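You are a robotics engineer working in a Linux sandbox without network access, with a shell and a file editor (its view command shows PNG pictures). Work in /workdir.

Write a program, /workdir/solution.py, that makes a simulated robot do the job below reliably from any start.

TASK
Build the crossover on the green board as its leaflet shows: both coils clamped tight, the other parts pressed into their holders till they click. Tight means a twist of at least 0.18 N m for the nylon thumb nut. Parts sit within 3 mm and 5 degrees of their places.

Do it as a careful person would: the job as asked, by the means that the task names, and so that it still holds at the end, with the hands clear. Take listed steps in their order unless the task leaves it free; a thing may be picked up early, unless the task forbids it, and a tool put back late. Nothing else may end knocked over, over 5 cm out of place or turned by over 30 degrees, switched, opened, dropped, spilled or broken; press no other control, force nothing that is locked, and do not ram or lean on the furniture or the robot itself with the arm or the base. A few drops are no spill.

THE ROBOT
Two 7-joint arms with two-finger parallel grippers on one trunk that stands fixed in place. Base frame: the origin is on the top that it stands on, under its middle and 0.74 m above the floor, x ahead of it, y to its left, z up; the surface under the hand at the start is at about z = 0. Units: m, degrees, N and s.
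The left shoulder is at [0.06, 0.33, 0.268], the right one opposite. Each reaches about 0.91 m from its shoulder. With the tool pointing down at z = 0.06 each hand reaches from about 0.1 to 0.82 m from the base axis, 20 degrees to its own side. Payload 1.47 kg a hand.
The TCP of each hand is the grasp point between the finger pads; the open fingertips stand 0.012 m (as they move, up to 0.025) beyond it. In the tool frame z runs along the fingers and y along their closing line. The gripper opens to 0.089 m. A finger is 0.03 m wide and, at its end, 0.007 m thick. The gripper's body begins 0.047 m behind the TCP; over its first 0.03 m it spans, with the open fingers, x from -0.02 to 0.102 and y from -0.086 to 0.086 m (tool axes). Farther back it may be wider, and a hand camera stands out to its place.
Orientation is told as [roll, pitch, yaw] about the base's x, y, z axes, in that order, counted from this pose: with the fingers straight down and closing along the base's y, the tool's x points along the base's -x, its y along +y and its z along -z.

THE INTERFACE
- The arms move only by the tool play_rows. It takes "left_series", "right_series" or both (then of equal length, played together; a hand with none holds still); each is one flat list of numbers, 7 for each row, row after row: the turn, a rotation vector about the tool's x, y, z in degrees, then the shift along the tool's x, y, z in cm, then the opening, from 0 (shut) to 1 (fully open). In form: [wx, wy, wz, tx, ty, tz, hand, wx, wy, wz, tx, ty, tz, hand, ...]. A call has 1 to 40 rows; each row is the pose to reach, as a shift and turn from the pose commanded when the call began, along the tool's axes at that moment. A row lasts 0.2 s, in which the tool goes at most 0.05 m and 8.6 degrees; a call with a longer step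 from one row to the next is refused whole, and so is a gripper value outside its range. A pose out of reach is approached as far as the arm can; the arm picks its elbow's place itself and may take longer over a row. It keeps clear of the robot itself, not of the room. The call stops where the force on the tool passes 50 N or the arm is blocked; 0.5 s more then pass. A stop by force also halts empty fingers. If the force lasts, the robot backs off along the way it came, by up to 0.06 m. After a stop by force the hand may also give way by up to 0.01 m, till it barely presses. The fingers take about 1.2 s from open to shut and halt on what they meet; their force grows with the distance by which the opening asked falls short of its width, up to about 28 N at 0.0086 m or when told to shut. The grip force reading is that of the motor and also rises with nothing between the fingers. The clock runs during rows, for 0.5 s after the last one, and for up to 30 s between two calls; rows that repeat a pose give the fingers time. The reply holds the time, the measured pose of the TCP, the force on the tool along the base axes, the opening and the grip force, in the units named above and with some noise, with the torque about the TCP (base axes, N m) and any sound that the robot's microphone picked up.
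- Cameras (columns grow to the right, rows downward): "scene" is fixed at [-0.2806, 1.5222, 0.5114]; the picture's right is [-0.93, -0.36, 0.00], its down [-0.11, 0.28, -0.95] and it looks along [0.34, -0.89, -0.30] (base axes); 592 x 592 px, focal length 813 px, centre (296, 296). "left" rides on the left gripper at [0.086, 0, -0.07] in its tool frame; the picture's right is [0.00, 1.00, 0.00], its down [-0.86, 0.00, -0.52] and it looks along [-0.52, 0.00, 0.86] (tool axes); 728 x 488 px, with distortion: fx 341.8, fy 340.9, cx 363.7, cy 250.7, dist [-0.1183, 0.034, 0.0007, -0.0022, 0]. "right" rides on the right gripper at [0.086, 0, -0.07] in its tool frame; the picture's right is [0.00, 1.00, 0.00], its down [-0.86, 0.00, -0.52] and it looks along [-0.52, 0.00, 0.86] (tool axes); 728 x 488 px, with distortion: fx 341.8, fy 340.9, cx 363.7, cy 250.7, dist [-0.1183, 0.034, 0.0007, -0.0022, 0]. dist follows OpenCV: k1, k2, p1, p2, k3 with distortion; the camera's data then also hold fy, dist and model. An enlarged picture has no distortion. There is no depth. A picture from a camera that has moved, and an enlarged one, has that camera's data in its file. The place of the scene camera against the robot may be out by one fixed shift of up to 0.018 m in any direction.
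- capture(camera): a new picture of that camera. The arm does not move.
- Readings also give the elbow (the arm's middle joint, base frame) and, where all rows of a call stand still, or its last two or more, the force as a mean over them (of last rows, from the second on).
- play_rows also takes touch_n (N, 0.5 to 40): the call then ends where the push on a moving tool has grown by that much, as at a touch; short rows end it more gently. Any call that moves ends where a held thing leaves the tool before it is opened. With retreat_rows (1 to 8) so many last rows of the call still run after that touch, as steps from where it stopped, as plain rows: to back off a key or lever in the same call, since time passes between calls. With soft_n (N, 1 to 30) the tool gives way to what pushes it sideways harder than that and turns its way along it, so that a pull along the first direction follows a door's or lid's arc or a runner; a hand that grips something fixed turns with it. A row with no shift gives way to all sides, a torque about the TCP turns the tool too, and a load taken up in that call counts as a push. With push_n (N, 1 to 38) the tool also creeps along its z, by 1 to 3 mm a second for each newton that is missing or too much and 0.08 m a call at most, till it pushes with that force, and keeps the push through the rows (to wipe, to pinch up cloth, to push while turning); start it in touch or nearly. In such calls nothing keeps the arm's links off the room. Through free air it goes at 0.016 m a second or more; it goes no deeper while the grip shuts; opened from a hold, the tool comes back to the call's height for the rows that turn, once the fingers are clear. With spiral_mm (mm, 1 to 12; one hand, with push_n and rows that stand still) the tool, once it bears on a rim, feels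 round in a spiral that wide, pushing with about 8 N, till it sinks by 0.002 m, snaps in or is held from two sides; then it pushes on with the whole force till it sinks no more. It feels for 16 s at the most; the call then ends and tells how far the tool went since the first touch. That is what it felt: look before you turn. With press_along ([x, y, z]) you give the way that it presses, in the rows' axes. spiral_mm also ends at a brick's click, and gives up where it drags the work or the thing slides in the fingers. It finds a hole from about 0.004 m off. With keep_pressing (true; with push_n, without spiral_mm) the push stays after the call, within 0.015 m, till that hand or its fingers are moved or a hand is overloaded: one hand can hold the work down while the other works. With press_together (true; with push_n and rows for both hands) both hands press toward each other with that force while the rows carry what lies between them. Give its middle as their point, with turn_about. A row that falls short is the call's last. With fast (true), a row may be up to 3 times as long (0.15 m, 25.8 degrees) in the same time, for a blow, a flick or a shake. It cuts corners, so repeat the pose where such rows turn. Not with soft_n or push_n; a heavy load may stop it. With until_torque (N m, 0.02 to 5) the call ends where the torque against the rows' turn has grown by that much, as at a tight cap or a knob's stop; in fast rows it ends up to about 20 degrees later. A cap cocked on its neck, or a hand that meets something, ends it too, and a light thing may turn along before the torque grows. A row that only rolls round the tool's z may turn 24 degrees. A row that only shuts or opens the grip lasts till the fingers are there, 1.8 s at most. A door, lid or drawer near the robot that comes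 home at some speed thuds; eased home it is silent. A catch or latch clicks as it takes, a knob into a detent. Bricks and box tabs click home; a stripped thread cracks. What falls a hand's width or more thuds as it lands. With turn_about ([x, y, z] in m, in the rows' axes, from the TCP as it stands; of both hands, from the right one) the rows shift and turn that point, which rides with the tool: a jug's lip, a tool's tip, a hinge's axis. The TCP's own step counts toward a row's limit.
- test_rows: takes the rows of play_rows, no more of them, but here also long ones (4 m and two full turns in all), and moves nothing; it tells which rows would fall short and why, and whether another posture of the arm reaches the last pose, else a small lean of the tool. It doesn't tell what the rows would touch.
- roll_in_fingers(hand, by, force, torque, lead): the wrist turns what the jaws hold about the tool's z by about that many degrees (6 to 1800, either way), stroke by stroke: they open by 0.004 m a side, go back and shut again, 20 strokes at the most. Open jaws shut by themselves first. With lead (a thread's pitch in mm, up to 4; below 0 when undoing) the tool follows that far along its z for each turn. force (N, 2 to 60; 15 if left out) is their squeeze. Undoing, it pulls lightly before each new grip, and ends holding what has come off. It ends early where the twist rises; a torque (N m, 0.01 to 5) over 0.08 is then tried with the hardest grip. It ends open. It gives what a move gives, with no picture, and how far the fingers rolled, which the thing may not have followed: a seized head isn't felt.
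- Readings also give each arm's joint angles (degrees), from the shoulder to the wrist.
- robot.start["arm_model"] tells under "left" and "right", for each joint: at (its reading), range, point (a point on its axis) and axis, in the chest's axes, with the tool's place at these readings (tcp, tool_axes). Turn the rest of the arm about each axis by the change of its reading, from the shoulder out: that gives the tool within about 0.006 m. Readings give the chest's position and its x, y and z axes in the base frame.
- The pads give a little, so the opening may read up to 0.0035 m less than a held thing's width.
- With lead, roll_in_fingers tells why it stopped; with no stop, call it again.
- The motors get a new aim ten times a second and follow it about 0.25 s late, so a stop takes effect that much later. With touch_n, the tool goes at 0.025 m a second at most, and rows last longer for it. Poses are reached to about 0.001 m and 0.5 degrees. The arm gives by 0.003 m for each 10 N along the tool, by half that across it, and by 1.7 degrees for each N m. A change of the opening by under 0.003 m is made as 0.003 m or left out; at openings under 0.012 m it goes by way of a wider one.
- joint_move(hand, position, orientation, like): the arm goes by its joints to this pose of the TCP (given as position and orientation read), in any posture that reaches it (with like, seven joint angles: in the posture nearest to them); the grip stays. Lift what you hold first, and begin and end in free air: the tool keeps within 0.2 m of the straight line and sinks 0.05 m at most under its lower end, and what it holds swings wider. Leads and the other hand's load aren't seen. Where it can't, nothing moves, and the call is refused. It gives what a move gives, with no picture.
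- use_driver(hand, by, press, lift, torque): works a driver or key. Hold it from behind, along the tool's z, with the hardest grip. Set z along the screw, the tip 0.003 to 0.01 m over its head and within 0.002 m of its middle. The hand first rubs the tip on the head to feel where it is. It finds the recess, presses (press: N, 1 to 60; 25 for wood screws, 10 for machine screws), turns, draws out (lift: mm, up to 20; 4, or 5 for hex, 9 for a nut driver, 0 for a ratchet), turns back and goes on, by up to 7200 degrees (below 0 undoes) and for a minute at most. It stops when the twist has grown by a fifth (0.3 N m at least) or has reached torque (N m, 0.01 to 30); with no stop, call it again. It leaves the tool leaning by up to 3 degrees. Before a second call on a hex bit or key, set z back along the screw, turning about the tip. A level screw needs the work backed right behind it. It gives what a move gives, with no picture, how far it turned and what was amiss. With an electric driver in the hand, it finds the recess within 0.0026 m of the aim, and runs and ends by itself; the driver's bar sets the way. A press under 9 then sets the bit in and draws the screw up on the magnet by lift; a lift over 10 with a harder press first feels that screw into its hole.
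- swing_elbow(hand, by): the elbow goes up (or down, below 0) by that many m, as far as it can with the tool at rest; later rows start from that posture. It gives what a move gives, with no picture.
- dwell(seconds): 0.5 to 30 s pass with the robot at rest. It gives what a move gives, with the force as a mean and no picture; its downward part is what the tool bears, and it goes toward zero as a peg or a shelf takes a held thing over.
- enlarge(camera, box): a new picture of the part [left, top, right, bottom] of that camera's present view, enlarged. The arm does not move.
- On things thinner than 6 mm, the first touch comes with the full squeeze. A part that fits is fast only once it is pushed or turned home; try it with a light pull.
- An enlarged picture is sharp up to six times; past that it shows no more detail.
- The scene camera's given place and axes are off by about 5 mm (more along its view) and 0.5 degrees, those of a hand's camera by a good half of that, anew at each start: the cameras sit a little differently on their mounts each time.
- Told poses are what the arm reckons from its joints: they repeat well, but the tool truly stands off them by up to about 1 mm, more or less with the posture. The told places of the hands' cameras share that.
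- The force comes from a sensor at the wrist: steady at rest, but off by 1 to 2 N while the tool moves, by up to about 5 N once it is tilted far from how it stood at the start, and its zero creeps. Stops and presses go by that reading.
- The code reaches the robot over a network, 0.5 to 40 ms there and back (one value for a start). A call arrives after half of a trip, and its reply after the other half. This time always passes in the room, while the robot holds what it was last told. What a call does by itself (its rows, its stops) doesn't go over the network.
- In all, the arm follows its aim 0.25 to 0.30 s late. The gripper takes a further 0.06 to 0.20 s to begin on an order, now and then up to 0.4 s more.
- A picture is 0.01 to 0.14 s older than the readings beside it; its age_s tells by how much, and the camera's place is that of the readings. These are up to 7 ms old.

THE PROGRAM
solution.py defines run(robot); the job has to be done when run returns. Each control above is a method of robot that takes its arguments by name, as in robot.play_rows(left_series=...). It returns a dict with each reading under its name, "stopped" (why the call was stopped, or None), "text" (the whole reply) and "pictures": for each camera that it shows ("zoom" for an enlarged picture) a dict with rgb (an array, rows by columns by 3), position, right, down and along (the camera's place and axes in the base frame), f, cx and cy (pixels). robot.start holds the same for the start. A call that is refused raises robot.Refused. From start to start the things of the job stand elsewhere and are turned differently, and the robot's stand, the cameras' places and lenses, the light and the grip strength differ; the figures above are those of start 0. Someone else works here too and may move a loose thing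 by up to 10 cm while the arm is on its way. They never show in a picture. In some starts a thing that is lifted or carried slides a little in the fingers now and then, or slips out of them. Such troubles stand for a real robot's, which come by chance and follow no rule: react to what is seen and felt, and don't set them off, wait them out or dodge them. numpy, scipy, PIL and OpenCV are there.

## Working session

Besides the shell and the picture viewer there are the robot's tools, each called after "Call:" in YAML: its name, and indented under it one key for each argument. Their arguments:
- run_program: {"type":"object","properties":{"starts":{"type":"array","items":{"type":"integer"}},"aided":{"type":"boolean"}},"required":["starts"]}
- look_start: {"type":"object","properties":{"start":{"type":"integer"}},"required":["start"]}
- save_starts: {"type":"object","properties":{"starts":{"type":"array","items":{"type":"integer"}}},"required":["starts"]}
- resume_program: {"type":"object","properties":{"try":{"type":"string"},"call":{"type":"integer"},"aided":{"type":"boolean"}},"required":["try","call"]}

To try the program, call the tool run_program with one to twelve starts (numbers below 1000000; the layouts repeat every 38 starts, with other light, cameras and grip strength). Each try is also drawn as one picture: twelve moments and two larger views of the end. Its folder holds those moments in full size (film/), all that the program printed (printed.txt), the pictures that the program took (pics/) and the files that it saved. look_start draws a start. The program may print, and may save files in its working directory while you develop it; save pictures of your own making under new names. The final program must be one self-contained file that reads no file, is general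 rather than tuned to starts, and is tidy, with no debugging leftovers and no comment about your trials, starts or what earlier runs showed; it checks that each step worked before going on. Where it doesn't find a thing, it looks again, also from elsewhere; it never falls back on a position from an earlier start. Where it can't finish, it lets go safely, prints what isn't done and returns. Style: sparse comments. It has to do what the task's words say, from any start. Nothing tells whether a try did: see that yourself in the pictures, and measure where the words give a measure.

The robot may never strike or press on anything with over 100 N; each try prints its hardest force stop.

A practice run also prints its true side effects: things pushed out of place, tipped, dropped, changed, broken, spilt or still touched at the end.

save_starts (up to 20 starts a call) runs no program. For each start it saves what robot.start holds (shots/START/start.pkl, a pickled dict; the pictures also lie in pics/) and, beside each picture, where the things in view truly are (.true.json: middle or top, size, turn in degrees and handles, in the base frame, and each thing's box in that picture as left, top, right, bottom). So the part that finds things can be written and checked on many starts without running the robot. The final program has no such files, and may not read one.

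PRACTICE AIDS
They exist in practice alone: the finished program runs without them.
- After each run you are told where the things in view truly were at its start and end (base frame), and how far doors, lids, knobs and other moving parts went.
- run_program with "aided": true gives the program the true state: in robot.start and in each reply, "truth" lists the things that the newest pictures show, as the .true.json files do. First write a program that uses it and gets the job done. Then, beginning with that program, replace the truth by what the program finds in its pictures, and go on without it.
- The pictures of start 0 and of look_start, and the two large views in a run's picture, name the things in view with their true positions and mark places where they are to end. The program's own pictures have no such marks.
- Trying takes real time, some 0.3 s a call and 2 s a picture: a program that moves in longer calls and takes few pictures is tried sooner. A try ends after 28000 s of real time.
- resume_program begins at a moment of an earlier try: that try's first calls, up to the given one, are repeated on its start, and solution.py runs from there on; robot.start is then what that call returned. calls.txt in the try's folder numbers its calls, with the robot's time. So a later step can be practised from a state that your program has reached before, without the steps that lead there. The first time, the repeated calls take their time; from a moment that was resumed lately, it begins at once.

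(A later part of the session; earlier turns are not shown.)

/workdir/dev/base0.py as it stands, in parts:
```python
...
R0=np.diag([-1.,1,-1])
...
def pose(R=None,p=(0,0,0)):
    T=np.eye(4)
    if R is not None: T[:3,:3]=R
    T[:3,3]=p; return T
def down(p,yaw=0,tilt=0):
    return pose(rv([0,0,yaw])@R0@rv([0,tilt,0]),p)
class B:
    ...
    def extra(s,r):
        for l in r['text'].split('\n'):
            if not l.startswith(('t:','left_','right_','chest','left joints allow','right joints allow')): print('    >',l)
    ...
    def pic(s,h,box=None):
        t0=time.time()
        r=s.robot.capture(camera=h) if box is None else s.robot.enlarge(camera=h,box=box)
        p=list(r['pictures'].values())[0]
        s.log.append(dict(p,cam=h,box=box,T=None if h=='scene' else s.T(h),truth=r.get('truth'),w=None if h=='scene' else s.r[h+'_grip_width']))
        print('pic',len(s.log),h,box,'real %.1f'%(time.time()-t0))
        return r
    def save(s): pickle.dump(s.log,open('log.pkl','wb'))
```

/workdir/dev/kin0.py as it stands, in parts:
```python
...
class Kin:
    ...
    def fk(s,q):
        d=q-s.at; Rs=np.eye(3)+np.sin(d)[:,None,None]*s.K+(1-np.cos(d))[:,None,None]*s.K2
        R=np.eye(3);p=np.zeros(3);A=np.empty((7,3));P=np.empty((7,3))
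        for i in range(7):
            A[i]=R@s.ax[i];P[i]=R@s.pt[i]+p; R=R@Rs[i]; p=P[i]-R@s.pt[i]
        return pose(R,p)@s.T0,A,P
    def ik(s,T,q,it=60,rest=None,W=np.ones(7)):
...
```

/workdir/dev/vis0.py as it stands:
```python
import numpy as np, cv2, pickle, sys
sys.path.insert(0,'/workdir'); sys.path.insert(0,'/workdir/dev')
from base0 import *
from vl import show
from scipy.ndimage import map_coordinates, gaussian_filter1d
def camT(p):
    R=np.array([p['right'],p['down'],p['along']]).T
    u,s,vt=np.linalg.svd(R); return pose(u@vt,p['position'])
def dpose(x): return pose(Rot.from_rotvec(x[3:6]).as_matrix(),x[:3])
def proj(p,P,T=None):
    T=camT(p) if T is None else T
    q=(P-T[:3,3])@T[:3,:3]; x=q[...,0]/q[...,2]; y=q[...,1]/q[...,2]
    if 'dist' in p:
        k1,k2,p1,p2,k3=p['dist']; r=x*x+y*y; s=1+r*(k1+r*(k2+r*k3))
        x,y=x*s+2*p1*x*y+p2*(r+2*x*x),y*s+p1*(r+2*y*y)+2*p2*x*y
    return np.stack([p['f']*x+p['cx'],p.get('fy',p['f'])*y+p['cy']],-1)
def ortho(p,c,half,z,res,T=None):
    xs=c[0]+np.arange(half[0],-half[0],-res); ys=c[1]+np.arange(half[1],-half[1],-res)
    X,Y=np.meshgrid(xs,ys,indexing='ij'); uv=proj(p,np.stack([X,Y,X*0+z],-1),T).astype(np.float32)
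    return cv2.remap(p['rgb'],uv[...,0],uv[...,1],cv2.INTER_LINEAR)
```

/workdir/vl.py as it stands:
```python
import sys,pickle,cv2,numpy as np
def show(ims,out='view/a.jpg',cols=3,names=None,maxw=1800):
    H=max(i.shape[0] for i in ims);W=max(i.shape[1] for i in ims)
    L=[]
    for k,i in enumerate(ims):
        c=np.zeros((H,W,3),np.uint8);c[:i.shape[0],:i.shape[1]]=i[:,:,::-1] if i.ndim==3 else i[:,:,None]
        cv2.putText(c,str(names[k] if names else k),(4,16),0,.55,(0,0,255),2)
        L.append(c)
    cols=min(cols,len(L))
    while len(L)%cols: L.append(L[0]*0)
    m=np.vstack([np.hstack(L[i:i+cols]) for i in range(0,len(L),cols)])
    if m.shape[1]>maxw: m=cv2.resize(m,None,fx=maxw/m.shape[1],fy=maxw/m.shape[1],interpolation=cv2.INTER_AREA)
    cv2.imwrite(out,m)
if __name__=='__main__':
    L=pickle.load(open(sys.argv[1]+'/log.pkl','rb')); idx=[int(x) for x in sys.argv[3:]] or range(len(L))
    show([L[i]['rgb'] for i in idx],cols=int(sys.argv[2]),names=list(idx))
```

View /workdir/view/a.jpg

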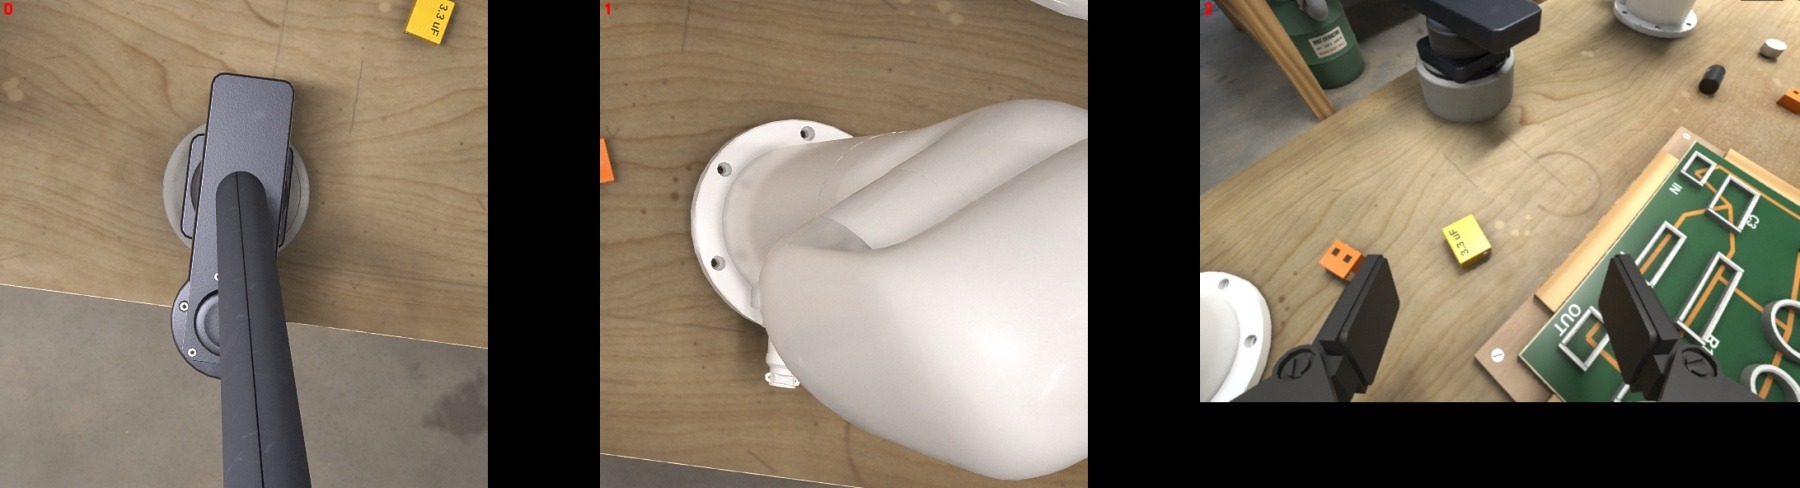

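```bash
cd /workdir; cat > dev/fitboard.py <<'E'
from vis0 import *
from scipy.optimize import least_squares
L=pickle.load(open(sys.argv[1]+'/log.pkl','rb'))[:14]
MOUNT=pose(np.array([[0,-.857,-.515],[1,0,0],[0,-.515,.857]]),[.086,0,-.07]); u,_,v=np.linalg.svd(MOUNT[:3,:3]); MOUNT[:3,:3]=u@v
H=dict(R1=(-6,-8,14,60),R2=(-50,-8,12,46),C3=(-23,78,22,42),C4=(-10,-87,16,32),IN=(-61,88,14,26),OUT=(-54,-88,14,26),C1=(48,12,30,0),C2=(48,-37,22,0))
names=list(H)
x0=np.r_[np.zeros(6),np.array([[H[n][0],H[n][1],24.,3.5] for n in names]).ravel(),18.,79,124,np.zeros(3*len(L))]
def model(x):
    P=[];N=[];I=[]
    for k,n in enumerate(names):
        cx,cy,z,m=x[6+4*k:10+4*k]; _,_,t,a=H[n]
        if a:
            for ax,(h1,h2) in enumerate(((t/2,a/2),(a/2,t/2))):
                for s in (-1,1):
                    for f in np.linspace(-1,1,int(h2*1.2)):
                        p=[0,0];p[ax]=s*(h1+m);p[1-ax]=f*h2;nn=[0,0,0];nn[ax]=s
                        P.append([cx+p[0],cy+p[1],z]);N.append(nn);I.append(k)
        else:
            for an in np.linspace(0,2*np.pi,48,endpoint=False):
                c,s=np.cos(an),np.sin(an);P.append([cx+(t/2+m)*c,cy+(t/2+m)*s,z]);N.append([c,s,0]);I.append(k)
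    z,hx,hy=x[38:41]
    for ax,(h1,h2,c) in enumerate(((hx,120,40),(hy,75,26))):
        for s in (-1,1):
            for f in np.linspace(-1,1,c):
                p=[0,0];p[ax]=s*h1;p[1-ax]=f*h2;nn=[0,0,0];nn[ax]=-s
                P.append([p[0],p[1],z]);N.append(nn);I.append(8)
    return np.array(P)/1000+[.3,-.03,0],np.array(N,float),np.array(I)
def cam(x,i): return pose(None,x[41+3*i:44+3*i]/1000)@L[i]['T']@MOUNT@dpose(x[:6]/1000)
x=x0.copy()
for it,reach in enumerate((3,2.5,1.5,1,.7,.6,.6)):
    P,N,I=model(x);M=[]
    for i,p in enumerate(L):
        T=cam(x,i);uv=proj(p,P,T);tg=proj(p,P+np.cross(N,[0,0,1e-3]),T)-uv;nr=proj(p,P+N*1e-3,T)-uv
        n=np.stack([tg[:,1],-tg[:,0]],1);n/=np.linalg.norm(n,axis=1)[:,None];sc=(n*nr).sum(1);n*=np.sign(sc)[:,None];sc=abs(sc)
        im=p['rgb'][...,2].astype(float);s=np.linspace(-1,1,41)
        q=uv[:,None]+n[:,None]*(s[None]*np.maximum(reach*sc,2)[:,None])[...,None]
        d=map_coordinates(im,[q[...,1]-n[:,None,1]*.7,q[...,0]-n[:,None,0]*.7],order=3)-map_coordinates(im,[q[...,1]+n[:,None,1]*.7,q[...,0]+n[:,None,0]*.7],order=3)
        j=d.argmax(1);ok=(d.max(1)>12)&(j>0)&(j<40)&(uv>8).all(1)&(uv<np.array(im.shape[::-1])-8).all(1)
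        far=((P-T[:3,3])*N).sum(1)>-.002
        ok&=far|(I==8)
        M.append((ok,q[np.arange(len(q)),j],n,sc))
    def res(x):
        P,_,_=model(x);r=[((proj(p,P[m[0]],cam(x,i))-m[1][m[0]])*m[2][m[0]]).sum(1) for i,(p,m) in enumerate(zip(L,M))]
        return np.r_[np.concatenate(r),x[41:]*2]
    o=least_squares(res,x,loss='soft_l1',f_scale=.3,max_nfev=8);x=o.x
    print(it,len(o.fun),np.median(abs(o.fun)))
print('cam',x[:6]);print(x[38:41])
for k,n in enumerate(names):print(n,x[6+4*k:10+4*k].round(2))
print(x[41:].reshape(-1,3).round(2).T)
pickle.dump((x,[cam(x,i) for i in range(len(L))]),open('/tmp/ba.pkl','wb'))
E
cd dev; python3 fitboard.py ../runs/005_start1
```

```text
0 3449 0.5738698717888984
1 3451 0.3710232737827052
2 3272 0.2325192016693321
3 3317 0.17240131886643273
4 3378 0.13188555157531137
5 3389 0.116535750115721
6 3390 0.11169828075783077
cam [  0.0046  20.1591 -36.9785  -4.8137   1.1192   0.5183]
[ 60.8573  78.8746 123.9944]
R1 [-7.96 -8.01 67.06  3.52]
R2 [-52.01  -8.01  67.     3.57]
C3 [-25.96  77.95  67.15   3.53]
C4 [-12.   -86.02  67.17   3.5 ]
IN [-63.96  87.95  66.99   3.55]
OUT [-56.01 -87.99  67.1    3.5 ]
C1 [46.06 11.93 69.25  4.05]
C2 [ 46.04 -36.06  69.22   4.06]
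[[-0.39 -0.41 -0.07 -0.27 -0.06 -0.18 -0.67 -0.53  0.08  0.12  0.15 -0.15  0.08 -0.34]
 [ 0.14  0.01 -0.45 -0.64 -0.35 -0.13 -0.4  -0.49 -0.09 -0.19 -0.52 -0.05 -0.19  0.06]
 [ 0.1   0.03  0.22 -0.05  0.06 -0.   -0.29 -0.17 -0.11  0.32  0.21  0.03 -0.05 -0.28]]
```

```bash
cd /workdir
cat > /tmp/t.py <<'E'
import sys; sys.path.insert(0,'/workdir/dev')
from kin0 import *
from vis0 import *
d=pickle.load(open('shots/1/start.pkl','rb'))
K={h:Kin(d['arm_model'][h],np.array([0,0,.268])) for h in('left','right')}
def frame(x,z,p): return pose(np.array([x,np.cross(z,x),z]).T,p)
def solve(h,T):
    k=K[h];az=np.arctan2(T[1,3]-k.pt[0,1],T[0,3]-k.pt[0,0])*k.ax[0,2];best=None
    for q7 in(-2,0,2):
        q,n=k.ik(T,np.array([az,0,0,2.1,0,.9,q7]),rest=lambda q:-.2*q*np.array([0,0,1,0,.5,0,0]))
        if n<1e-3 and(best is None or abs(q[2])<abs(best[2])):best=q
    return None if best is None else np.degrees(best).round()
for P in ([.3,0,.17],[.3,.05,.17],[.22,0,.17]):
 for psi in (-110,-130,-150):
  for ta in (20,35,45):
    hd=np.array([np.cos(np.radians(psi)),np.sin(np.radians(psi)),0]);t=np.radians(ta)
    n=-hd*np.sin(t)+[0,0,np.cos(t)];u=hd*np.cos(t)+[0,0,np.sin(t)]
    print(P,psi,ta,solve('left',frame(-u,-n,P)),solve('right',frame(np.cross(n,u),-u,P)))
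x,C=pickle.load(open('/tmp/ba.pkl','rb'));L=pickle.load(open('runs/005_start1/log.pkl','rb'))
dz=x[38]/1000-.018;ims=[]
for c,z,v in(((.336,.05),.058,(1,3,5,7,11)),((.342,-.118),.050,(1,3,5,7,13))):
    for i in v:
        im=ortho(L[i],c,(.012,.012),z+dz,.00008,C[i]);cv2.circle(im,(150,150),37,(255,0,0),1);ims.append(im)
show(ims,cols=5)
E
python3 /tmp/t.py
```

```text
[0.3, 0, 0.17] -110 20 [ 51. -13.  -4. 144.  26.  42.  99.] [ 43. -21.   3. 166. 142.  41. -68.]
[0.3, 0, 0.17] -110 35 [ 47. -13.  -6. 147.  49.  43.  76.] [ 42. -22.  12. 159. 128.  21. -45.]
[0.3, 0, 0.17] -110 45 [ 42. -12.  -5. 148.  62.  49.  61.] [ 56. -20.   4. 157. 103.   9. -19.]
[0.3, 0, 0.17] -130 20 [ 47.  -8.  -2. 138.  25.  51.  79.] [ 55.  17.   5. 173.  10. -80.  90.]
[0.3, 0, 0.17] -130 35 [ 40.  -6.  -3. 138.  42.  58.  61.] [ 67.  -8.  -5. 175.  15. -42.  85.]
[0.3, 0, 0.17] -130 45 [ 34.  -2.  -2. 137.  51.  64.  52.] [ 54. -18.   9. 171.  22. -19.  80.]
[0.3, 0, 0.17] -150 20 [ 46.  -4.  -1. 132.  22.  60.  62.] [  68.  -18.    0.  165. -126.   46. -118.]
[0.3, 0, 0.17] -150 35 [ 38.   2.  -0. 127.  34.  69.  50.] [  61.  -21.   -2.  160. -113.   26. -138.]
[0.3, 0, 0.17] -150 45 [ 33.   7.   1. 124.  40.  77.  43.] [  46.  -21.    7.  158.  -89.   14. -163.]
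[0.3, 0.05, 0.17] -110 20 [ 46. -20.  -5. 150.  24.  45.  94.] [ 49. -12.   3. 159. 152.  39. -74.]
[0.3, 0.05, 0.17] -110 35 [ 42. -20.  -8. 152.  45.  47.  73.] [ 47.   1.  -6. 164. -37. -42. 101.]
[0.3, 0.05, 0.17] -110 45 [ 35. -17.  -7. 153.  57.  53.  59.] [ 57. -10.   8. 148. 112.   5. -25.]
[0.3, 0.05, 0.17] -130 20 [ 43. -15.  -4. 144.  24.  54.  75.] [  66.  -13.   -5.  159. -162.   37. -102.]
[0.3, 0.05, 0.17] -130 35 [ 35. -11.  -4. 143.  39.  61.  58.] [ 73.  -0.  -3. 166.  24. -41.  83.]
[0.3, 0.05, 0.17] -130 45 [ 29.  -7.  -3. 141.  47.  68.  48.] [ 62.  -7.  10. 160.  45. -21.  64.]
[0.3, 0.05, 0.17] -150 20 [ 41. -10.  -2. 138.  21.  61.  58.] [ 87.  22.  -0. 155.  58. -68.  87.]
[0.3, 0.05, 0.17] -150 35 [ 33.  -3.  -1. 133.  32.  71.  45.] [  64.  -12.    0.  152. -108.   29. -138.]
[0.3, 0.05, 0.17] -150 45 [ 28.   3.  -0. 129.  37.  79.  40.] [  55.  -12.    5.  150.  -87.   20. -161.]
[0.22, 0, 0.17] -110 20 [ 63. -24.  -5. 154.  22.  39. 112.] [ 53.  17.   1. 180. -15. -86.  85.]
[0.22, 0, 0.17] -110 35 [ 64. -26. -11. 160.  45.  34.  88.] [ 104.  -49.  -66.  167. -140.   16. -175.]
[0.22, 0, 0.17] -110 45 [ 60. -26. -11. 161.  63.  38.  69.] [ 80. -31. -15. 179.  14. -14.  69.]
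[0.22, 0, 0.17] -130 20 [ 60. -19.  -5. 149.  24.  47.  89.] [  76.  -32.   -4.  175. -143.   38. -115.]
[0.22, 0, 0.17] -130 35 [ 54. -18.  -7. 150.  44.  51.  68.] [ 90. -11.   3. 177.  52. -45.  78.]
[0.22, 0, 0.17] -130 45 [ 48. -15.  -6. 150.  54.  58.  56.] [  60.  -30.   -5.  166.  -99.    6. -168.]
[0.22, 0, 0.17] -150 20 [ 57. -14.  -3. 143.  23.  56.  70.] [  84.  -23.    6.  169. -103.   55. -124.]
[0.22, 0, 0.17] -150 35 [ 49.  -9.  -3. 140.  38.  64.  54.] [  70.  -29.    8.  167.  -90.   34. -145.]
[0.22, 0, 0.17] -150 45 [ 43.  -4.  -2. 138.  45.  71.  46.] [  56.  -32.   16.  166.  -67.   22. -169.]
```

View /workdir/view/a.jpg

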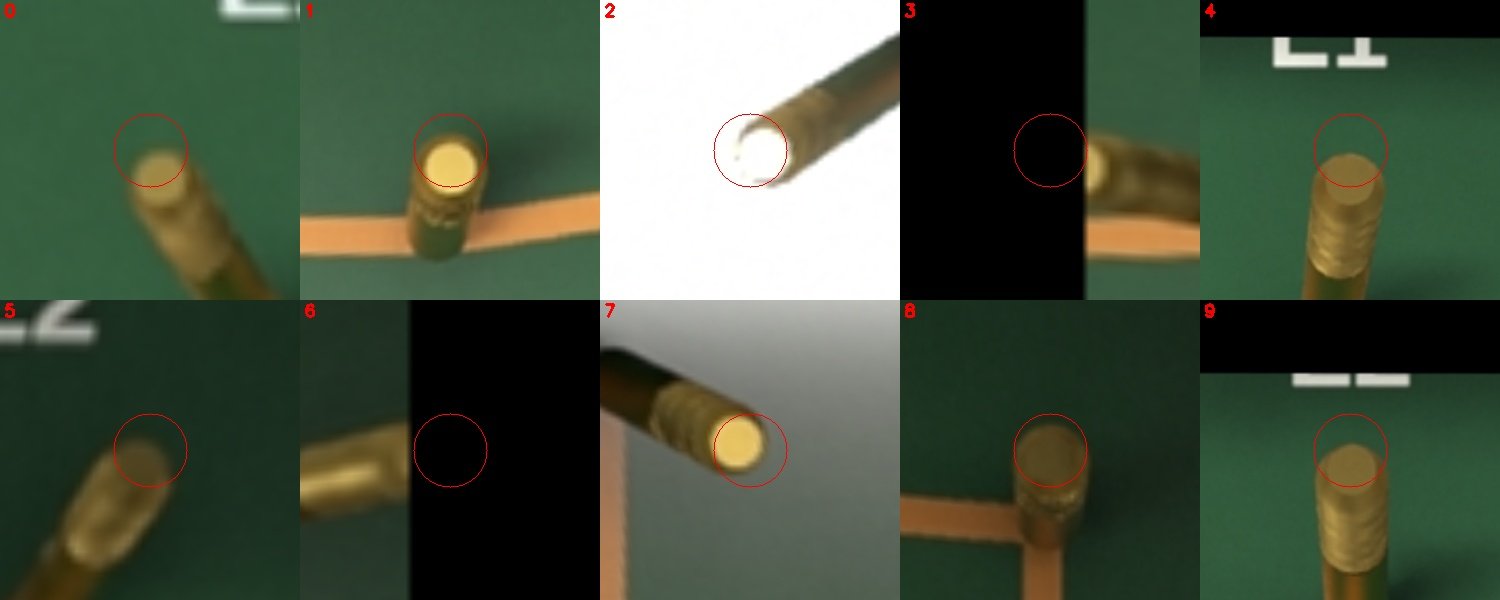

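```bash
cd /workdir; cat > /tmp/t.py <<'E'
import sys; sys.path.insert(0,'/workdir/dev')
from kin0 import *
from vis0 import *
x,C=pickle.load(open('/tmp/ba.pkl','rb'))
dz=x[38]/1000-.018
for c,z,v in(((.336,.05),.058,{1:(160,178),3:(151,167),5:(162,153),11:(153,180)}),((.342,-.118),.050,{1:(140,165),5:(137,143),7:(151,153),13:(153,169)})):
    A=0;b=0
    for i,(a,r) in v.items():
        P=np.array([c[0]+.012-r*.00008,c[1]+.012-a*.00008,z+dz]);d=P-C[i][:3,3];d/=np.linalg.norm(d);M=np.eye(3)-np.outer(d,d);A=A+M;b=b+M@P
    print(np.linalg.solve(A,b)-[.3,-.03,dz])
d=pickle.load(open('shots/1/start.pkl','rb'))
K={h:Kin(d['arm_model'][h],np.array([0,0,.268])) for h in('left','right')}
def frame(x,z,p): return pose(np.array([x,np.cross(z,x),z]).T,p)
def solve(h,T,q7s):
    k=K[h];az=np.arctan2(T[1,3]-k.pt[0,1],T[0,3]-k.pt[0,0])*k.ax[0,2];best=None
    for q7 in q7s:
        q,n=k.ik(T,np.array([az,0,0,2.1,0,.9,q7]),rest=lambda q:-.2*q*np.array([0,0,1,0,.5,0,0]))
        if n<1e-3:
            F,A,P=k.fk(q);s=np.linalg.svd(np.vstack([np.cross(A,F[:3,3]-P).T,.2*A.T]))[1][-1]
            return np.degrees(q).round(),s
    return None,0
out=[]
for P in ([.3,0,.17],[.3,.06,.17],[.3,.12,.17],[.25,.06,.17],[.25,.12,.17],[.2,.0,.2],[.3,.06,.22]):
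 for psi in (-90,-105,-120,-135,-150):
  for ta in (45,60,75,90):
    hd=np.array([np.cos(np.radians(psi)),np.sin(np.radians(psi)),0]);t=np.radians(ta)
    n=-hd*np.sin(t)+[0,0,np.cos(t)];u=hd*np.cos(t)+[0,0,np.sin(t)]
    a,sa=solve('left',frame(-u,-n,P),[1]);b,sb=solve('right',frame(np.cross(n,u),-u,P),[-1.5])
    if a is not None and b is not None: out.append((min(sa,sb),P,psi,ta,a,b))
for o in sorted(out,key=lambda o:-o[0])[:200:4]: print('%.3f'%o[0],*o[1:])
E
python3 /tmp/t.py
```

```text
[0.035  0.0798 0.0555]
[ 0.0421 -0.0881  0.0473]
0.103 [0.3, 0, 0.17] -120 90 [ 13.  20.   4. 137.  77.  94.  23.] [ 53.  -7.   1. 135.   0.  52.  84.]
0.098 [0.3, 0.06, 0.17] -120 90 [  5.  18.   2. 140.  68.  98.  21.] [ 59.   2.  -0. 125.   0.  53.  88.]
0.091 [0.3, 0.12, 0.17] -105 90 [ -6.  11.  -1. 151.  69.  97.  16.] [ 62.  11.  -1. 113.   0.  56.  77.]
0.084 [0.3, 0.06, 0.22] -120 75 [ 13.  -2.  -3. 143.  65.  90.  36.] [ 57. -11.   1. 135.   1.  41.  87.]
0.080 [0.3, 0.06, 0.17] -90 90 [  9.   3.  -3. 163.  96.  89.  14.] [ 58.   2.  -0. 125.   0.  53.  58.]
0.075 [0.3, 0.12, 0.17] -90 75 [  4. -15.  -7. 167.  79.  76.  29.] [ 60.   4.   0. 127.  12.  37.  51.]
0.071 [0.25, 0.06, 0.17] -105 75 [ 19. -12.  -6. 165.  80.  77.  29.] [ 63. -11.   0. 144.   6.  33.  74.]
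0.070 [0.2, 0.0, 0.2] -105 90 [ 31.  -9.  -6. 169.  99.  86.  20.] [ 66. -20.   1. 142.   1.  58.  82.]
0.067 [0.25, 0.12, 0.17] -90 90 [ -6.  -4.  -6. 172.  78.  92.  12.] [ 67.   7.  -0. 118.   0.  55.  67.]
0.062 [0.2, 0.0, 0.2] -90 75 [ 51. -38.  -3. 177. 120.  46.  35.] [ 65. -30.  -1. 154.   9.  43.  58.]
0.057 [0.25, 0.12, 0.17] -150 45 [ 24. -11.  -4. 144.  33.  81.  35.] [  72.   -3.    2.  141.  -78.   30. -159.]
0.052 [0.3, 0.06, 0.17] -90 60 [ 34. -25.  -9. 166.  85.  48.  47.] [ 61.  -9.  -5. 146.  42.  24.  20.]
0.050 [0.3, 0.12, 0.17] -150 45 [ 20.  -2.  -1. 134.  32.  83.  34.] [  65.   -0.    0.  138.  -82.   25. -161.]
0.048 [0.3, 0.12, 0.17] -90 60 [ 20. -29. -13. 169.  71.  57.  48.] [ 60.  -0.  -0. 136.  41.  22.  25.]
0.045 [0.2, 0.0, 0.2] -90 60 [ 61. -41.   0. 172. 105.  26.  58.] [ 69. -38.  -6. 165.  21.  27.  47.]
0.039 [0.25, 0.06, 0.17] -105 60 [ 34. -25. -11. 166.  72.  59.  46.] [ 70. -16.  -5. 156.  21.  11.  60.]
0.036 [0.25, 0.12, 0.17] -90 45 [ 40. -56. -20. 179.  38.  40.  89.] [ 69.  -5.  -1. 143.  93.  15. -19.]
0.033 [0.3, 0.06, 0.17] -120 60 [ 20.  -5.  -3. 146.  61.  74.  39.] [ 57. -11.   2. 153.   6.   9.  84.]
0.029 [0.25, 0.06, 0.17] -135 45 [ 34. -14.  -5. 148.  45.  69.  48.] [  60.  -15.    0.  153.  -99.   11. -160.]
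0.027 [0.3, 0.06, 0.22] -105 45 [ 38. -28. -11. 154.  50.  54.  72.] [ 91. -22. -29. 155.  46.   0.  29.]
0.023 [0.3, 0, 0.17] -135 45 [ 33.   0.  -1. 134.  48.  68.  50.] [  65.  -19.  -20.  155. -115.    6. -159.]
0.016 [0.25, 0.12, 0.17] -105 45 [ 32. -40. -15. 169.  45.  55.  67.] [ 70.  -2.   4. 137. 122.   1. -33.]
```

```bash
cd /workdir; cat > dev/x0.py <<'E'
def tip(w): return np.sqrt(.055**2-(w/2-.0085)**2)-.0295
def frame(x,z,p): return pose(np.array([x,np.cross(z,x),z],float).T,p)
def dirv(a): return np.array([np.cos(np.radians(a)),np.sin(np.radians(a)),0])
def sh(x=0,y=0,z=0): return pose(None,[x,y,z])
Z=np.array([0,0,1.])
class X(B):
    def __init__(s,robot):
        B.__init__(s,robot); s.K={h:Kin(s.r['arm_model'][h],np.array([0,0,.268])) for h in('left','right')}; s.cmd={h:s.T(h) for h in s.K}
    def solve(s,h,T):
        k=s.K[h];az=np.arctan2(T[1,3]-k.pt[0,1],T[0,3]-k.pt[0,0])*k.ax[0,2];best=None
        for q7 in(-2,0,2):
            q,n=k.ik(T,np.array([az,0,0,2.1,0,.9,q7]),rest=lambda q:-.2*q*np.array([0,0,1,0,.5,0,0]))
            if n<1e-3 and(best is None or abs(q[2])+abs(q[4])<abs(best[2])+abs(best[4])):best=q
        return np.degrees(best)
    def rep(s,what,h,r):
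        print(what,h,(np.array(r[h+'_position'])*1000).round(1),r[h+'_orientation'],'F',r[h+'_contact_force'],'M',r[h+'_moment'],'w',r[h+'_grip_width'],r[h+'_grip_force'],'t',r['t']); s.extra(r)
    def jm(s,h,T):
        s.r=s.robot.joint_move(hand=h,position=T[:3,3].tolist(),orientation=Rot.from_matrix(T[:3,:3]@R0).as_euler('xyz',degrees=True).tolist(),like=s.solve(h,T).tolist()); s.cmd[h]=T
        s.rep('jm',h,s.r)
    def mv(s,h,T,step=.03,hold=0,**kw):
        D=np.linalg.inv(s.cmd[h])@T
        w=np.degrees(Rot.from_matrix(D[:3,:3]).as_rotvec()); t=D[:3,3]
        n=int(max(1,np.ceil(np.linalg.norm(t)/step),np.ceil(np.linalg.norm(w)/8)));out=[]
        for k in list(range(1,n+1))+[n]*hold: out+=[*(w*k/n),*(t*100*k/n),s.g[h]]
        s.r=s.robot.play_rows(**{h+'_series':[float(x) for x in out]},**kw); s.cmd[h]=T.copy()
        if s.r['stopped'] or kw.get('push_n'):
            if kw.get('spiral_mm'): s.cmd[h]=s.T(h)
            else: s.cmd[h]=T@sh(z=(np.linalg.inv(T)@s.T(h))[2,3])
        s.rep('mv %s'%kw,h,s.r)
    def gr(s,h,w,hold=0):
        s.g[h]=min(1,w/.089); s.r=s.robot.play_rows(**{h+'_series':[0,0,0,0,0,0,s.g[h]]*(1+hold)}); s.rep('grip %g'%w,h,s.r)
    def truth(s,name,h):
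        r=s.robot.capture(camera=h)
        for t in r['truth'] if isinstance(r['truth'],list) else r['truth']['things']:
            if name in t['name']: print('   TRUTH',{k:v for k,v in t.items() if k not in('box','size')})
    def handover(s,A,Bh,a,t,H,cover,P=np.array([.3,0,.22])):
        sg=1 if A=='left' else -1
        n=dirv(60*sg);u=Z; xb=np.cross(n,u)*sg
        return frame(-u,-n,P+n*(tip(a)-t/2+.0015)+u*(cover-.015)), lambda d:frame(xb,-u,P+u*(d+tip(t)))
E
cat > dev/e4.py <<'E'
def run(robot):
    b=X(robot);h='right';BC=np.array([.3,-.03,.018])
    b.jm('left',down([.3,.4,.3],180))
    G=down([.344,-.303,tip(.044)+.003],-90)
    b.jm(h,sh(z=.08)@G);b.gr(h,.06);b.mv(h,G);b.gr(h,0);b.mv(h,sh(z=.08)@G);b.pic(h,[264,200,464,380]);b.truth('small coil',h)
    S=down(BC+[.042,-.088,tip(.044)+.003],-90)
    b.jm(h,sh(z=.05)@S);b.mv(h,sh(z=.034)@S);b.pic(h,[264,200,464,380]);b.mv(h,sh(z=-.002)@S,step=.004,touch_n=6);b.truth('small coil',h)
    b.gr(h,.06);b.mv(h,sh(z=.08)@S);b.truth('small coil',h)
    G=down([.331,-.232,tip(.026)+.002],-90)
    b.jm(h,sh(z=.08)@G);b.gr(h,.04);b.mv(h,G);b.gr(h,0);b.mv(h,sh(z=.08)@G);b.pic(h,[264,200,464,380]);b.truth('nut',h)
    S=down(BC+[.042,-.088,.02+tip(.026)+.002],-90)
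    b.jm(h,sh(z=.04)@S);b.mv(h,sh(z=.014)@S);b.pic(h,[264,200,464,380]);b.mv(h,sh(z=-.002)@S,step=.002,touch_n=4);b.truth('nut',h)
    for k in range(3):
        b.r=robot.roll_in_fingers(hand=h,by=720,force=15,torque=.25,lead=1.0);b.rep('roll',h,b.r);b.truth('nut',h)
        b.pic(h,[264,200,464,380])
    b.save()
E
cat dev/base0.py > solution.py; tail -n +3 dev/kin0.py >> solution.py; cat dev/x0.py dev/e4.py >> solution.py; cat > xb.sh <<'E'
cat dev/base0.py > solution.py; tail -n +3 dev/kin0.py >> solution.py; cat dev/x0.py $1 >> solution.py
E
cat > last.sh <<'E'
ls -d /workdir/runs/* | tail -${1:-1}
E
```

```text
(no output)
```

Call:
run_program:
  starts: [1]
  aided: true

```text
start 1: the program ran to its end; ended at 172 s after 37 calls; force stops 0; side effects: none; picture: runs/008_start1/film.png
truly, at the start (base frame, m): large coil middle [0.412, 0.196, 0.014], turned 63.0 degrees; small coil middle [0.344, -0.303, 0.01], turned 62.0 degrees; nylon thumb nut middle [0.331, -0.232, 0.008], turned 147.0 degrees; nylon thumb nut middle [0.226, 0.364, 0.008], turned -178.0 degrees; ceramic resistor middle [0.429, 0.269, 0.007], turned -169.0 degrees; ceramic resistor middle [0.4, -0.224, 0.006], turned 98.0 degrees; terminal plug middle [0.081, -0.203, 0.007], turned -161.0 degrees; terminal plug middle [0.282, 0.272, 0.007], turned 172.0 degrees; film capacitor middle [0.478, -0.236, 0.011], turned 93.0 degrees; film capacitor middle [0.137, -0.124, 0.008], turned -15.0 degrees; round capacitor middle [0.215, -0.24, 0.015], turned -35.0 degrees; round capacitor middle [0.193, 0.223, 0.011], turned 7.0 degrees; crossover board middle [0.3, -0.03, 0.035], turned -90.0 degrees; crossover leaflet middle [0.601, 0.062, 0.133], turned -98.0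 degrees; felt pad middle [0.385, -0.44, 0.01], turned 90.0 degrees
truly, at the end (base frame, m): large coil middle [0.412, 0.196, 0.014], turned 63.0 degrees; small coil middle [0.341, -0.118, 0.031], turned 56.0 degrees; nylon thumb nut middle [0.342, -0.118, 0.049], turned 146.0 degrees; nylon thumb nut middle [0.226, 0.364, 0.008], turned -178.0 degrees; ceramic resistor middle [0.429, 0.269, 0.007], turned -169.0 degrees; ceramic resistor middle [0.4, -0.224, 0.006], turned 98.0 degrees; terminal plug middle [0.081, -0.203, 0.007], turned -161.0 degrees; terminal plug middle [0.282, 0.272, 0.007], turned 172.0 degrees; film capacitor middle [0.478, -0.236, 0.011], turned 93.0 degrees; film capacitor middle [0.137, -0.124, 0.008], turned -15.0 degrees; round capacitor middle [0.215, -0.24, 0.015], turned -35.0 degrees; round capacitor middle [0.193, 0.223, 0.011], turned 7.0 degrees; crossover board middle [0.3, -0.03, 0.035], turned -90.0 degrees; crossover leaflet middle [0.601, 0.062, 0.133], turned -98.0 degrees; brace rack middle [0.265, -0.485, 0.014], turned -90.0 degrees; window brace middle [0.239, -0.485, 0.047], turned -90.0 degrees
1, 0.0] M [0.01, 0.07, 0.01] w 0.026 28.1 t 25.8
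pic 3 right [264, 200, 464, 380] real 0.7
   TRUTH {'name': 'nylon thumb nut', 'centre': [0.331, -0.232, 0.088], 'yaw': 147.0, 'tilt': 0, 'foot_top_z': [0.08, 0.096]}
   TRUTH {'name': 'nylon thumb nut', 'centre': [0.226, 0.364, 0.008], 'yaw': -178.0, 'tilt': 0, 'foot_top_z': [0.0, 0.016]}
jm right [ 342.6 -118.7  105.3] [-0.1, 0.1, -90.0] F [0.2, 0.1, -0.1] M [-0.02, 0.03, 0.0] w 0.026 28.1 t 27.8
mv {} right [ 342.4 -118.1   79.6] [-0.1, 0.1, -90.0] F [0.1, 0.0, 0.0] M [-0.01, 0.02, 0.0] w 0.026 27.5 t 29.4
pic 4 right [264, 200, 464, 380] real 0.9
mv {'touch_n': 4} right [ 342.3 -118.1   74.2] [-0.1, 0.1, -90.0] F [0.4, 0.3, 0.8] M [-0.06, 0.06, -0.01] w 0.026 27.8 t 30.8
    > stopped in row 5 (right hand): the force on the tool changed by as much as was asked; the commanded pose now lies on the row's line, as far along as the tool got
   TRUTH {'name': 'nylon thumb nut', 'centre': [0.342, -0.118, 0.055], 'yaw': 147.0, 'tilt': 0, 'foot_top_z': [0.047, 0.063]}
   TRUTH {'name': 'nylon thumb nut', 'centre': [0.226, 0.364, 0.008], 'yaw': -178.0, 'tilt': 0, 'foot_top_z': [0.0, 0.016]}
roll right [ 341.9 -118.3   71.6] [0.2, 0.0, 89.7] F [0.4, 0.1, 0.0] M [-0.02, 0.06, 0.0] w 0.0389 0.2 t 72.5
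    > fingers rolled: 720.0
    > strokes: 5
   TRUTH {'name': 'nylon thumb nut', 'centre': [0.342, -0.118, 0.053], 'yaw': 147.0, 'tilt': 0, 'foot_top_z': [0.045, 0.061]}
   TRUTH {'name': 'nylon thumb nut', 'centre': [0.226, 0.364, 0.008], 'yaw': -178.0, 'tilt': 0, 'foot_top_z': [0.0, 0.016]}
pic 5 right [264, 200, 464, 380] real 0.6
roll right [ 342.3 -117.6   69.1] [-0.2, -0.7, 89.8] F [0.2, 0.0, 0.1] M [-0.01, 0.03, 0.0] w 0.0389 0.1 t 121.9
    > fingers rolled: 720.0
    > strokes: 5
   TRUTH {'name': 'nylon thumb nut', 'centre': [0.342, -0.118, 0.051], 'yaw': 147.0, 'tilt': 0, 'foot_top_z': [0.043, 0.059]}
   TRUTH {'name': 'nylon thumb nut', 'centre': [0.226, 0.364, 0.008], 'yaw': -178.0, 'tilt': 0, 'foot_top_z': [0.0, 0.016]}
pic 6 right [264, 200, 464, 380] real 0.7
roll right [ 341.6 -118.7   67.6] [-1.0, -0.1, 89.6] F [0.3, 0.1, 0.2] M [-0.01, 0.05, -0.01] w 0.0389 0.1 t 172.1
    > fingers rolled: 720.0
    > strokes: 5
   TRUTH {'name': 'nylon thumb nut', 'centre': [0.342, -0.118, 0.049], 'yaw': 146.0, 'tilt': 0, 'foot_top_z': [0.041, 0.057]}
   TRUTH {'name': 'nylon thumb nut', 'centre': [0.226, 0.364, 0.008], 'yaw': -178.0, 'tilt': 0, 'foot_top_z': [0.0, 0.016]}
pic 7 right [264, 200, 464, 380] real 0.6
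```

```bash
cd /workdir; R=$(sh last.sh); grep -v '^pic\|^jm' $R/printed.txt | cut -c1-330 | head -30; python3 vl.py $R 4
```

```text
grip 0.06 right [ 343.7 -302.9  106.7] [0.2, 0.1, -90.1] F [0.1, 0.0, 0.1] M [-0.01, 0.01, 0.0] w 0.0599 0.0 t 6.8
mv {} right [ 344.  -303.5   26.9] [0.1, 0.1, -90.1] F [-0.3, 0.1, -0.3] M [-0.01, -0.03, 0.01] w 0.0599 0.1 t 8.0
grip 0 right [ 343.7 -303.5   26.8] [0.1, 0.1, -90.1] F [0.2, 0.1, 0.3] M [0.01, 0.04, -0.01] w 0.0437 27.3 t 9.9
mv {} right [ 343.4 -303.3  106.4] [0.0, 0.1, -90.1] F [0.3, -0.1, -1.1] M [0.01, 0.04, 0.0] w 0.0437 27.1 t 11.1
   TRUTH {'name': 'small coil', 'centre': [0.343, -0.303, 0.09], 'yaw': 62.0, 'tilt': 0, 'foot_top_z': [0.08, 0.1]}
mv {} right [ 342.  -117.7   78.5] [0.0, 0.0, -89.9] F [0.1, -0.1, -1.0] M [0.03, 0.0, 0.0] w 0.0431 25.9 t 14.9
mv {'touch_n': 6} right [ 342.3 -117.3   47.8] [0.0, 0.0, -90.0] F [-0.3, -0.3, 0.4] M [0.0, 0.02, 0.01] w 0.0431 26.2 t 17.4
    > stopped in row 9 (right hand): the force on the tool changed by as much as was asked; the commanded pose now lies on the row's line, as far along as the tool got
   TRUTH {'name': 'small coil', 'centre': [0.342, -0.117, 0.031], 'yaw': 56.0, 'tilt': 0, 'foot_top_z': [0.021, 0.041]}
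grip 0.06 right [ 342.3 -117.3   47.8] [0.0, 0.0, -89.9] F [0.1, 0.0, -0.1] M [0.0, 0.01, 0.0] w 0.0596 0.0 t 18.6
mv {} right [ 341.8 -117.7  125.2] [0.1, 0.1, -90.0] F [0.2, 0.0, -0.2] M [0.0, 0.04, 0.01] w 0.0596 0.1 t 19.8
   TRUTH {'name': 'small coil', 'centre': [0.342, -0.117, 0.031], 'yaw': 56.0, 'tilt': 0, 'foot_top_z': [0.021, 0.041]}
grip 0.04 right [ 330.8 -232.1  107.7] [0.0, 0.2, -90.0] F [0.4, 0.1, 0.0] M [-0.02, 0.05, 0.01] w 0.0395 0.1 t 22.1
mv {} right [ 331.5 -232.1   27.2] [-0.1, 0.1, -90.0] F [0.0, -0.3, -0.1] M [0.04, 0.0, 0.01] w 0.0395 0.1 t 23.3
grip 0 right [ 331.3 -232.1   27.1] [-0.1, 0.1, -90.0] F [0.3, -0.1, -0.1] M [0.02, 0.04, 0.0] w 0.026 28.5 t 24.6
mv {} right [ 331.3 -232.1  107.2] [-0.1, 0.1, -90.0] F [0.5, -0.1, 0.0] M [0.01, 0.07, 0.01] w 0.026 28.1 t 25.8
   TRUTH {'name': 'nylon thumb nut', 'centre': [0.331, -0.232, 0.088], 'yaw': 147.0, 'tilt': 0, 'foot_top_z': [0.08, 0.096]}
   TRUTH {'name': 'nylon thumb nut', 'centre': [0.226, 0.364, 0.008], 'yaw': -178.0, 'tilt': 0, 'foot_top_z': [0.0, 0.016]}
mv {} right [ 342.4 -118.1   79.6] [-0.1, 0.1, -90.0] F [0.1, 0.0, 0.0] M [-0.01, 0.02, 0.0] w 0.026 27.5 t 29.4
mv {'touch_n': 4} right [ 342.3 -118.1   74.2] [-0.1, 0.1, -90.0] F [0.4, 0.3, 0.8] M [-0.06, 0.06, -0.01] w 0.026 27.8 t 30.8
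    > stopped in row 5 (right hand): the force on the tool changed by as much as was asked; the commanded pose now lies on the row's line, as far along as the tool got
   TRUTH {'name': 'nylon thumb nut', 'centre': [0.342, -0.118, 0.055], 'yaw': 147.0, 'tilt': 0, 'foot_top_z': [0.047, 0.063]}
   TRUTH {'name': 'nylon thumb nut', 'centre': [0.226, 0.364, 0.008], 'yaw': -178.0, 'tilt': 0, 'foot_top_z': [0.0, 0.016]}
roll right [ 341.9 -118.3   71.6] [0.2, 0.0, 89.7] F [0.4, 0.1, 0.0] M [-0.02, 0.06, 0.0] w 0.0389 0.2 t 72.5
    > fingers rolled: 720.0
    > strokes: 5
   TRUTH {'name': 'nylon thumb nut', 'centre': [0.342, -0.118, 0.053], 'yaw': 147.0, 'tilt': 0, 'foot_top_z': [0.045, 0.061]}
   TRUTH {'name': 'nylon thumb nut', 'centre': [0.226, 0.364, 0.008], 'yaw': -178.0, 'tilt': 0, 'foot_top_z': [0.0, 0.016]}
roll right [ 342.3 -117.6   69.1] [-0.2, -0.7, 89.8] F [0.2, 0.0, 0.1] M [-0.01, 0.03, 0.0] w 0.0389 0.1 t 121.9
    > fingers rolled: 720.0
```

View /workdir/view/a.jpg

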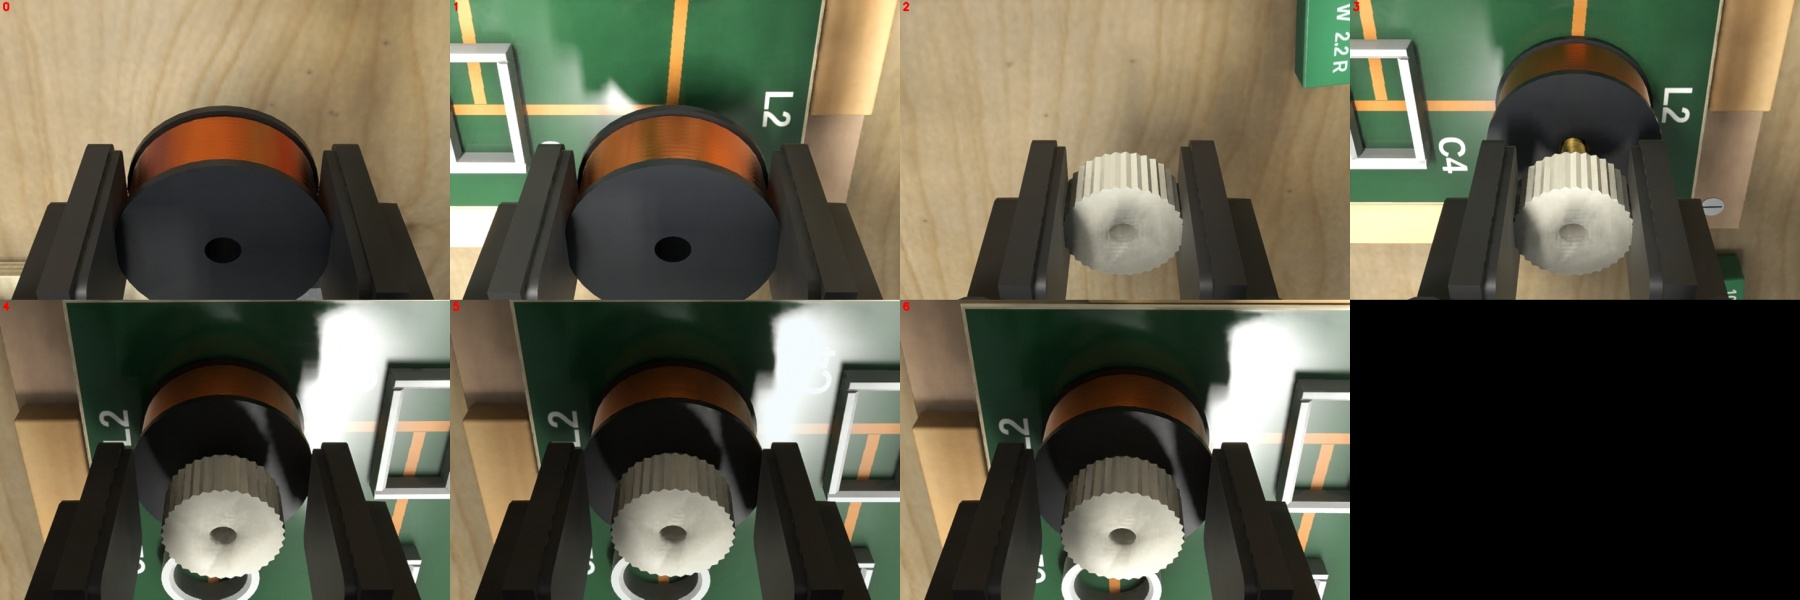

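```bash
cd /workdir
cat > dev/e5.py <<'E'
def run(robot):
    robot.start['arm_model']=pickle.load(open('/workdir/shots/1/start.pkl','rb'))['arm_model']
    robot.start.update(robot.dwell(seconds=.5))
    b=X(robot);h='right';BC=np.array([.3,-.03,.021])
    b.r=robot.roll_in_fingers(hand=h,by=720,force=15,torque=.25,lead=1.0);b.rep('roll',h,b.r);b.truth('nut',h)
    b.cmd[h]=b.T(h);b.g[h]=.5
    b.mv(h,sh(z=.1)@b.cmd[h])
    def part(A,Bh,name,c,yaw,a,t,H,cover,hold,rim,off=(0,0),deep=None):
        u=dirv(yaw-90)
        G=down(np.array([c[0],c[1],tip(a)+.0015])+u*(-H/2+cover-.015),yaw-90)
        b.jm(A,sh(z=.08)@G);b.gr(A,a+.014);b.mv(A,G);b.gr(A,0);b.mv(A,sh(z=.1)@G);b.pic(A,[264,200,464,380])
        TA,TB=b.handover(A,Bh,a,t,H,cover)
        b.jm(A,TA);b.gr(Bh,t+.014);b.jm(Bh,TB(H+.03));b.truth(name,A)
        b.mv(Bh,TB(H+.004));b.pic(Bh,[264,170,464,350]);b.mv(Bh,TB(deep),step=.01);b.gr(Bh,0);b.rep('A',A,b.r);b.gr(A,a+.016);b.mv(A,TA@sh(z=-.06));b.truth(name,Bh)
        b.pic(Bh,[264,200,464,380])
        b.jm(A,down([.3,.4*(1 if A=='left' else -1),.25],180))
        S=down(BC+[hold[0]+off[0],hold[1]+off[1],tip(t)+deep],-90 if Bh=='right' else 90)
        b.jm(Bh,sh(z=.06)@S);b.mv(Bh,sh(z=rim+.004)@S);b.pic(Bh,[264,200,464,380]);b.truth(name,Bh)
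        b.mv(Bh,sh(z=-.002)@S,step=.002,touch_n=3);b.truth(name,Bh)
        for f in (8,15,25):
            b.mv(Bh,b.cmd[Bh],hold=5,push_n=f)
            if 'click' in b.r['text']: break
        b.truth(name,Bh);b.gr(Bh,t+.012);b.mv(Bh,sh(z=.1)@S);b.truth(name,Bh)
        b.jm(Bh,down([.3,.4*(1 if Bh=='left' else -1),.25],180))
    part('right','left','resistor',(.4,-.224),98,.046,.012,.018,.024,(-.052,-.008),.006,deep=.008)
    part('left','right','plug',(.282,.272),172,.026,.014,.022,.009,(-.056,-.088),.006,deep=.0115)
    part('right','left','round',(.215,-.24),-35,.03,.03,.046,.026,(.046,.012),.008,deep=.029)
    b.save()
E
sh xb.sh dev/e5.py
```

```text
(no output)
```

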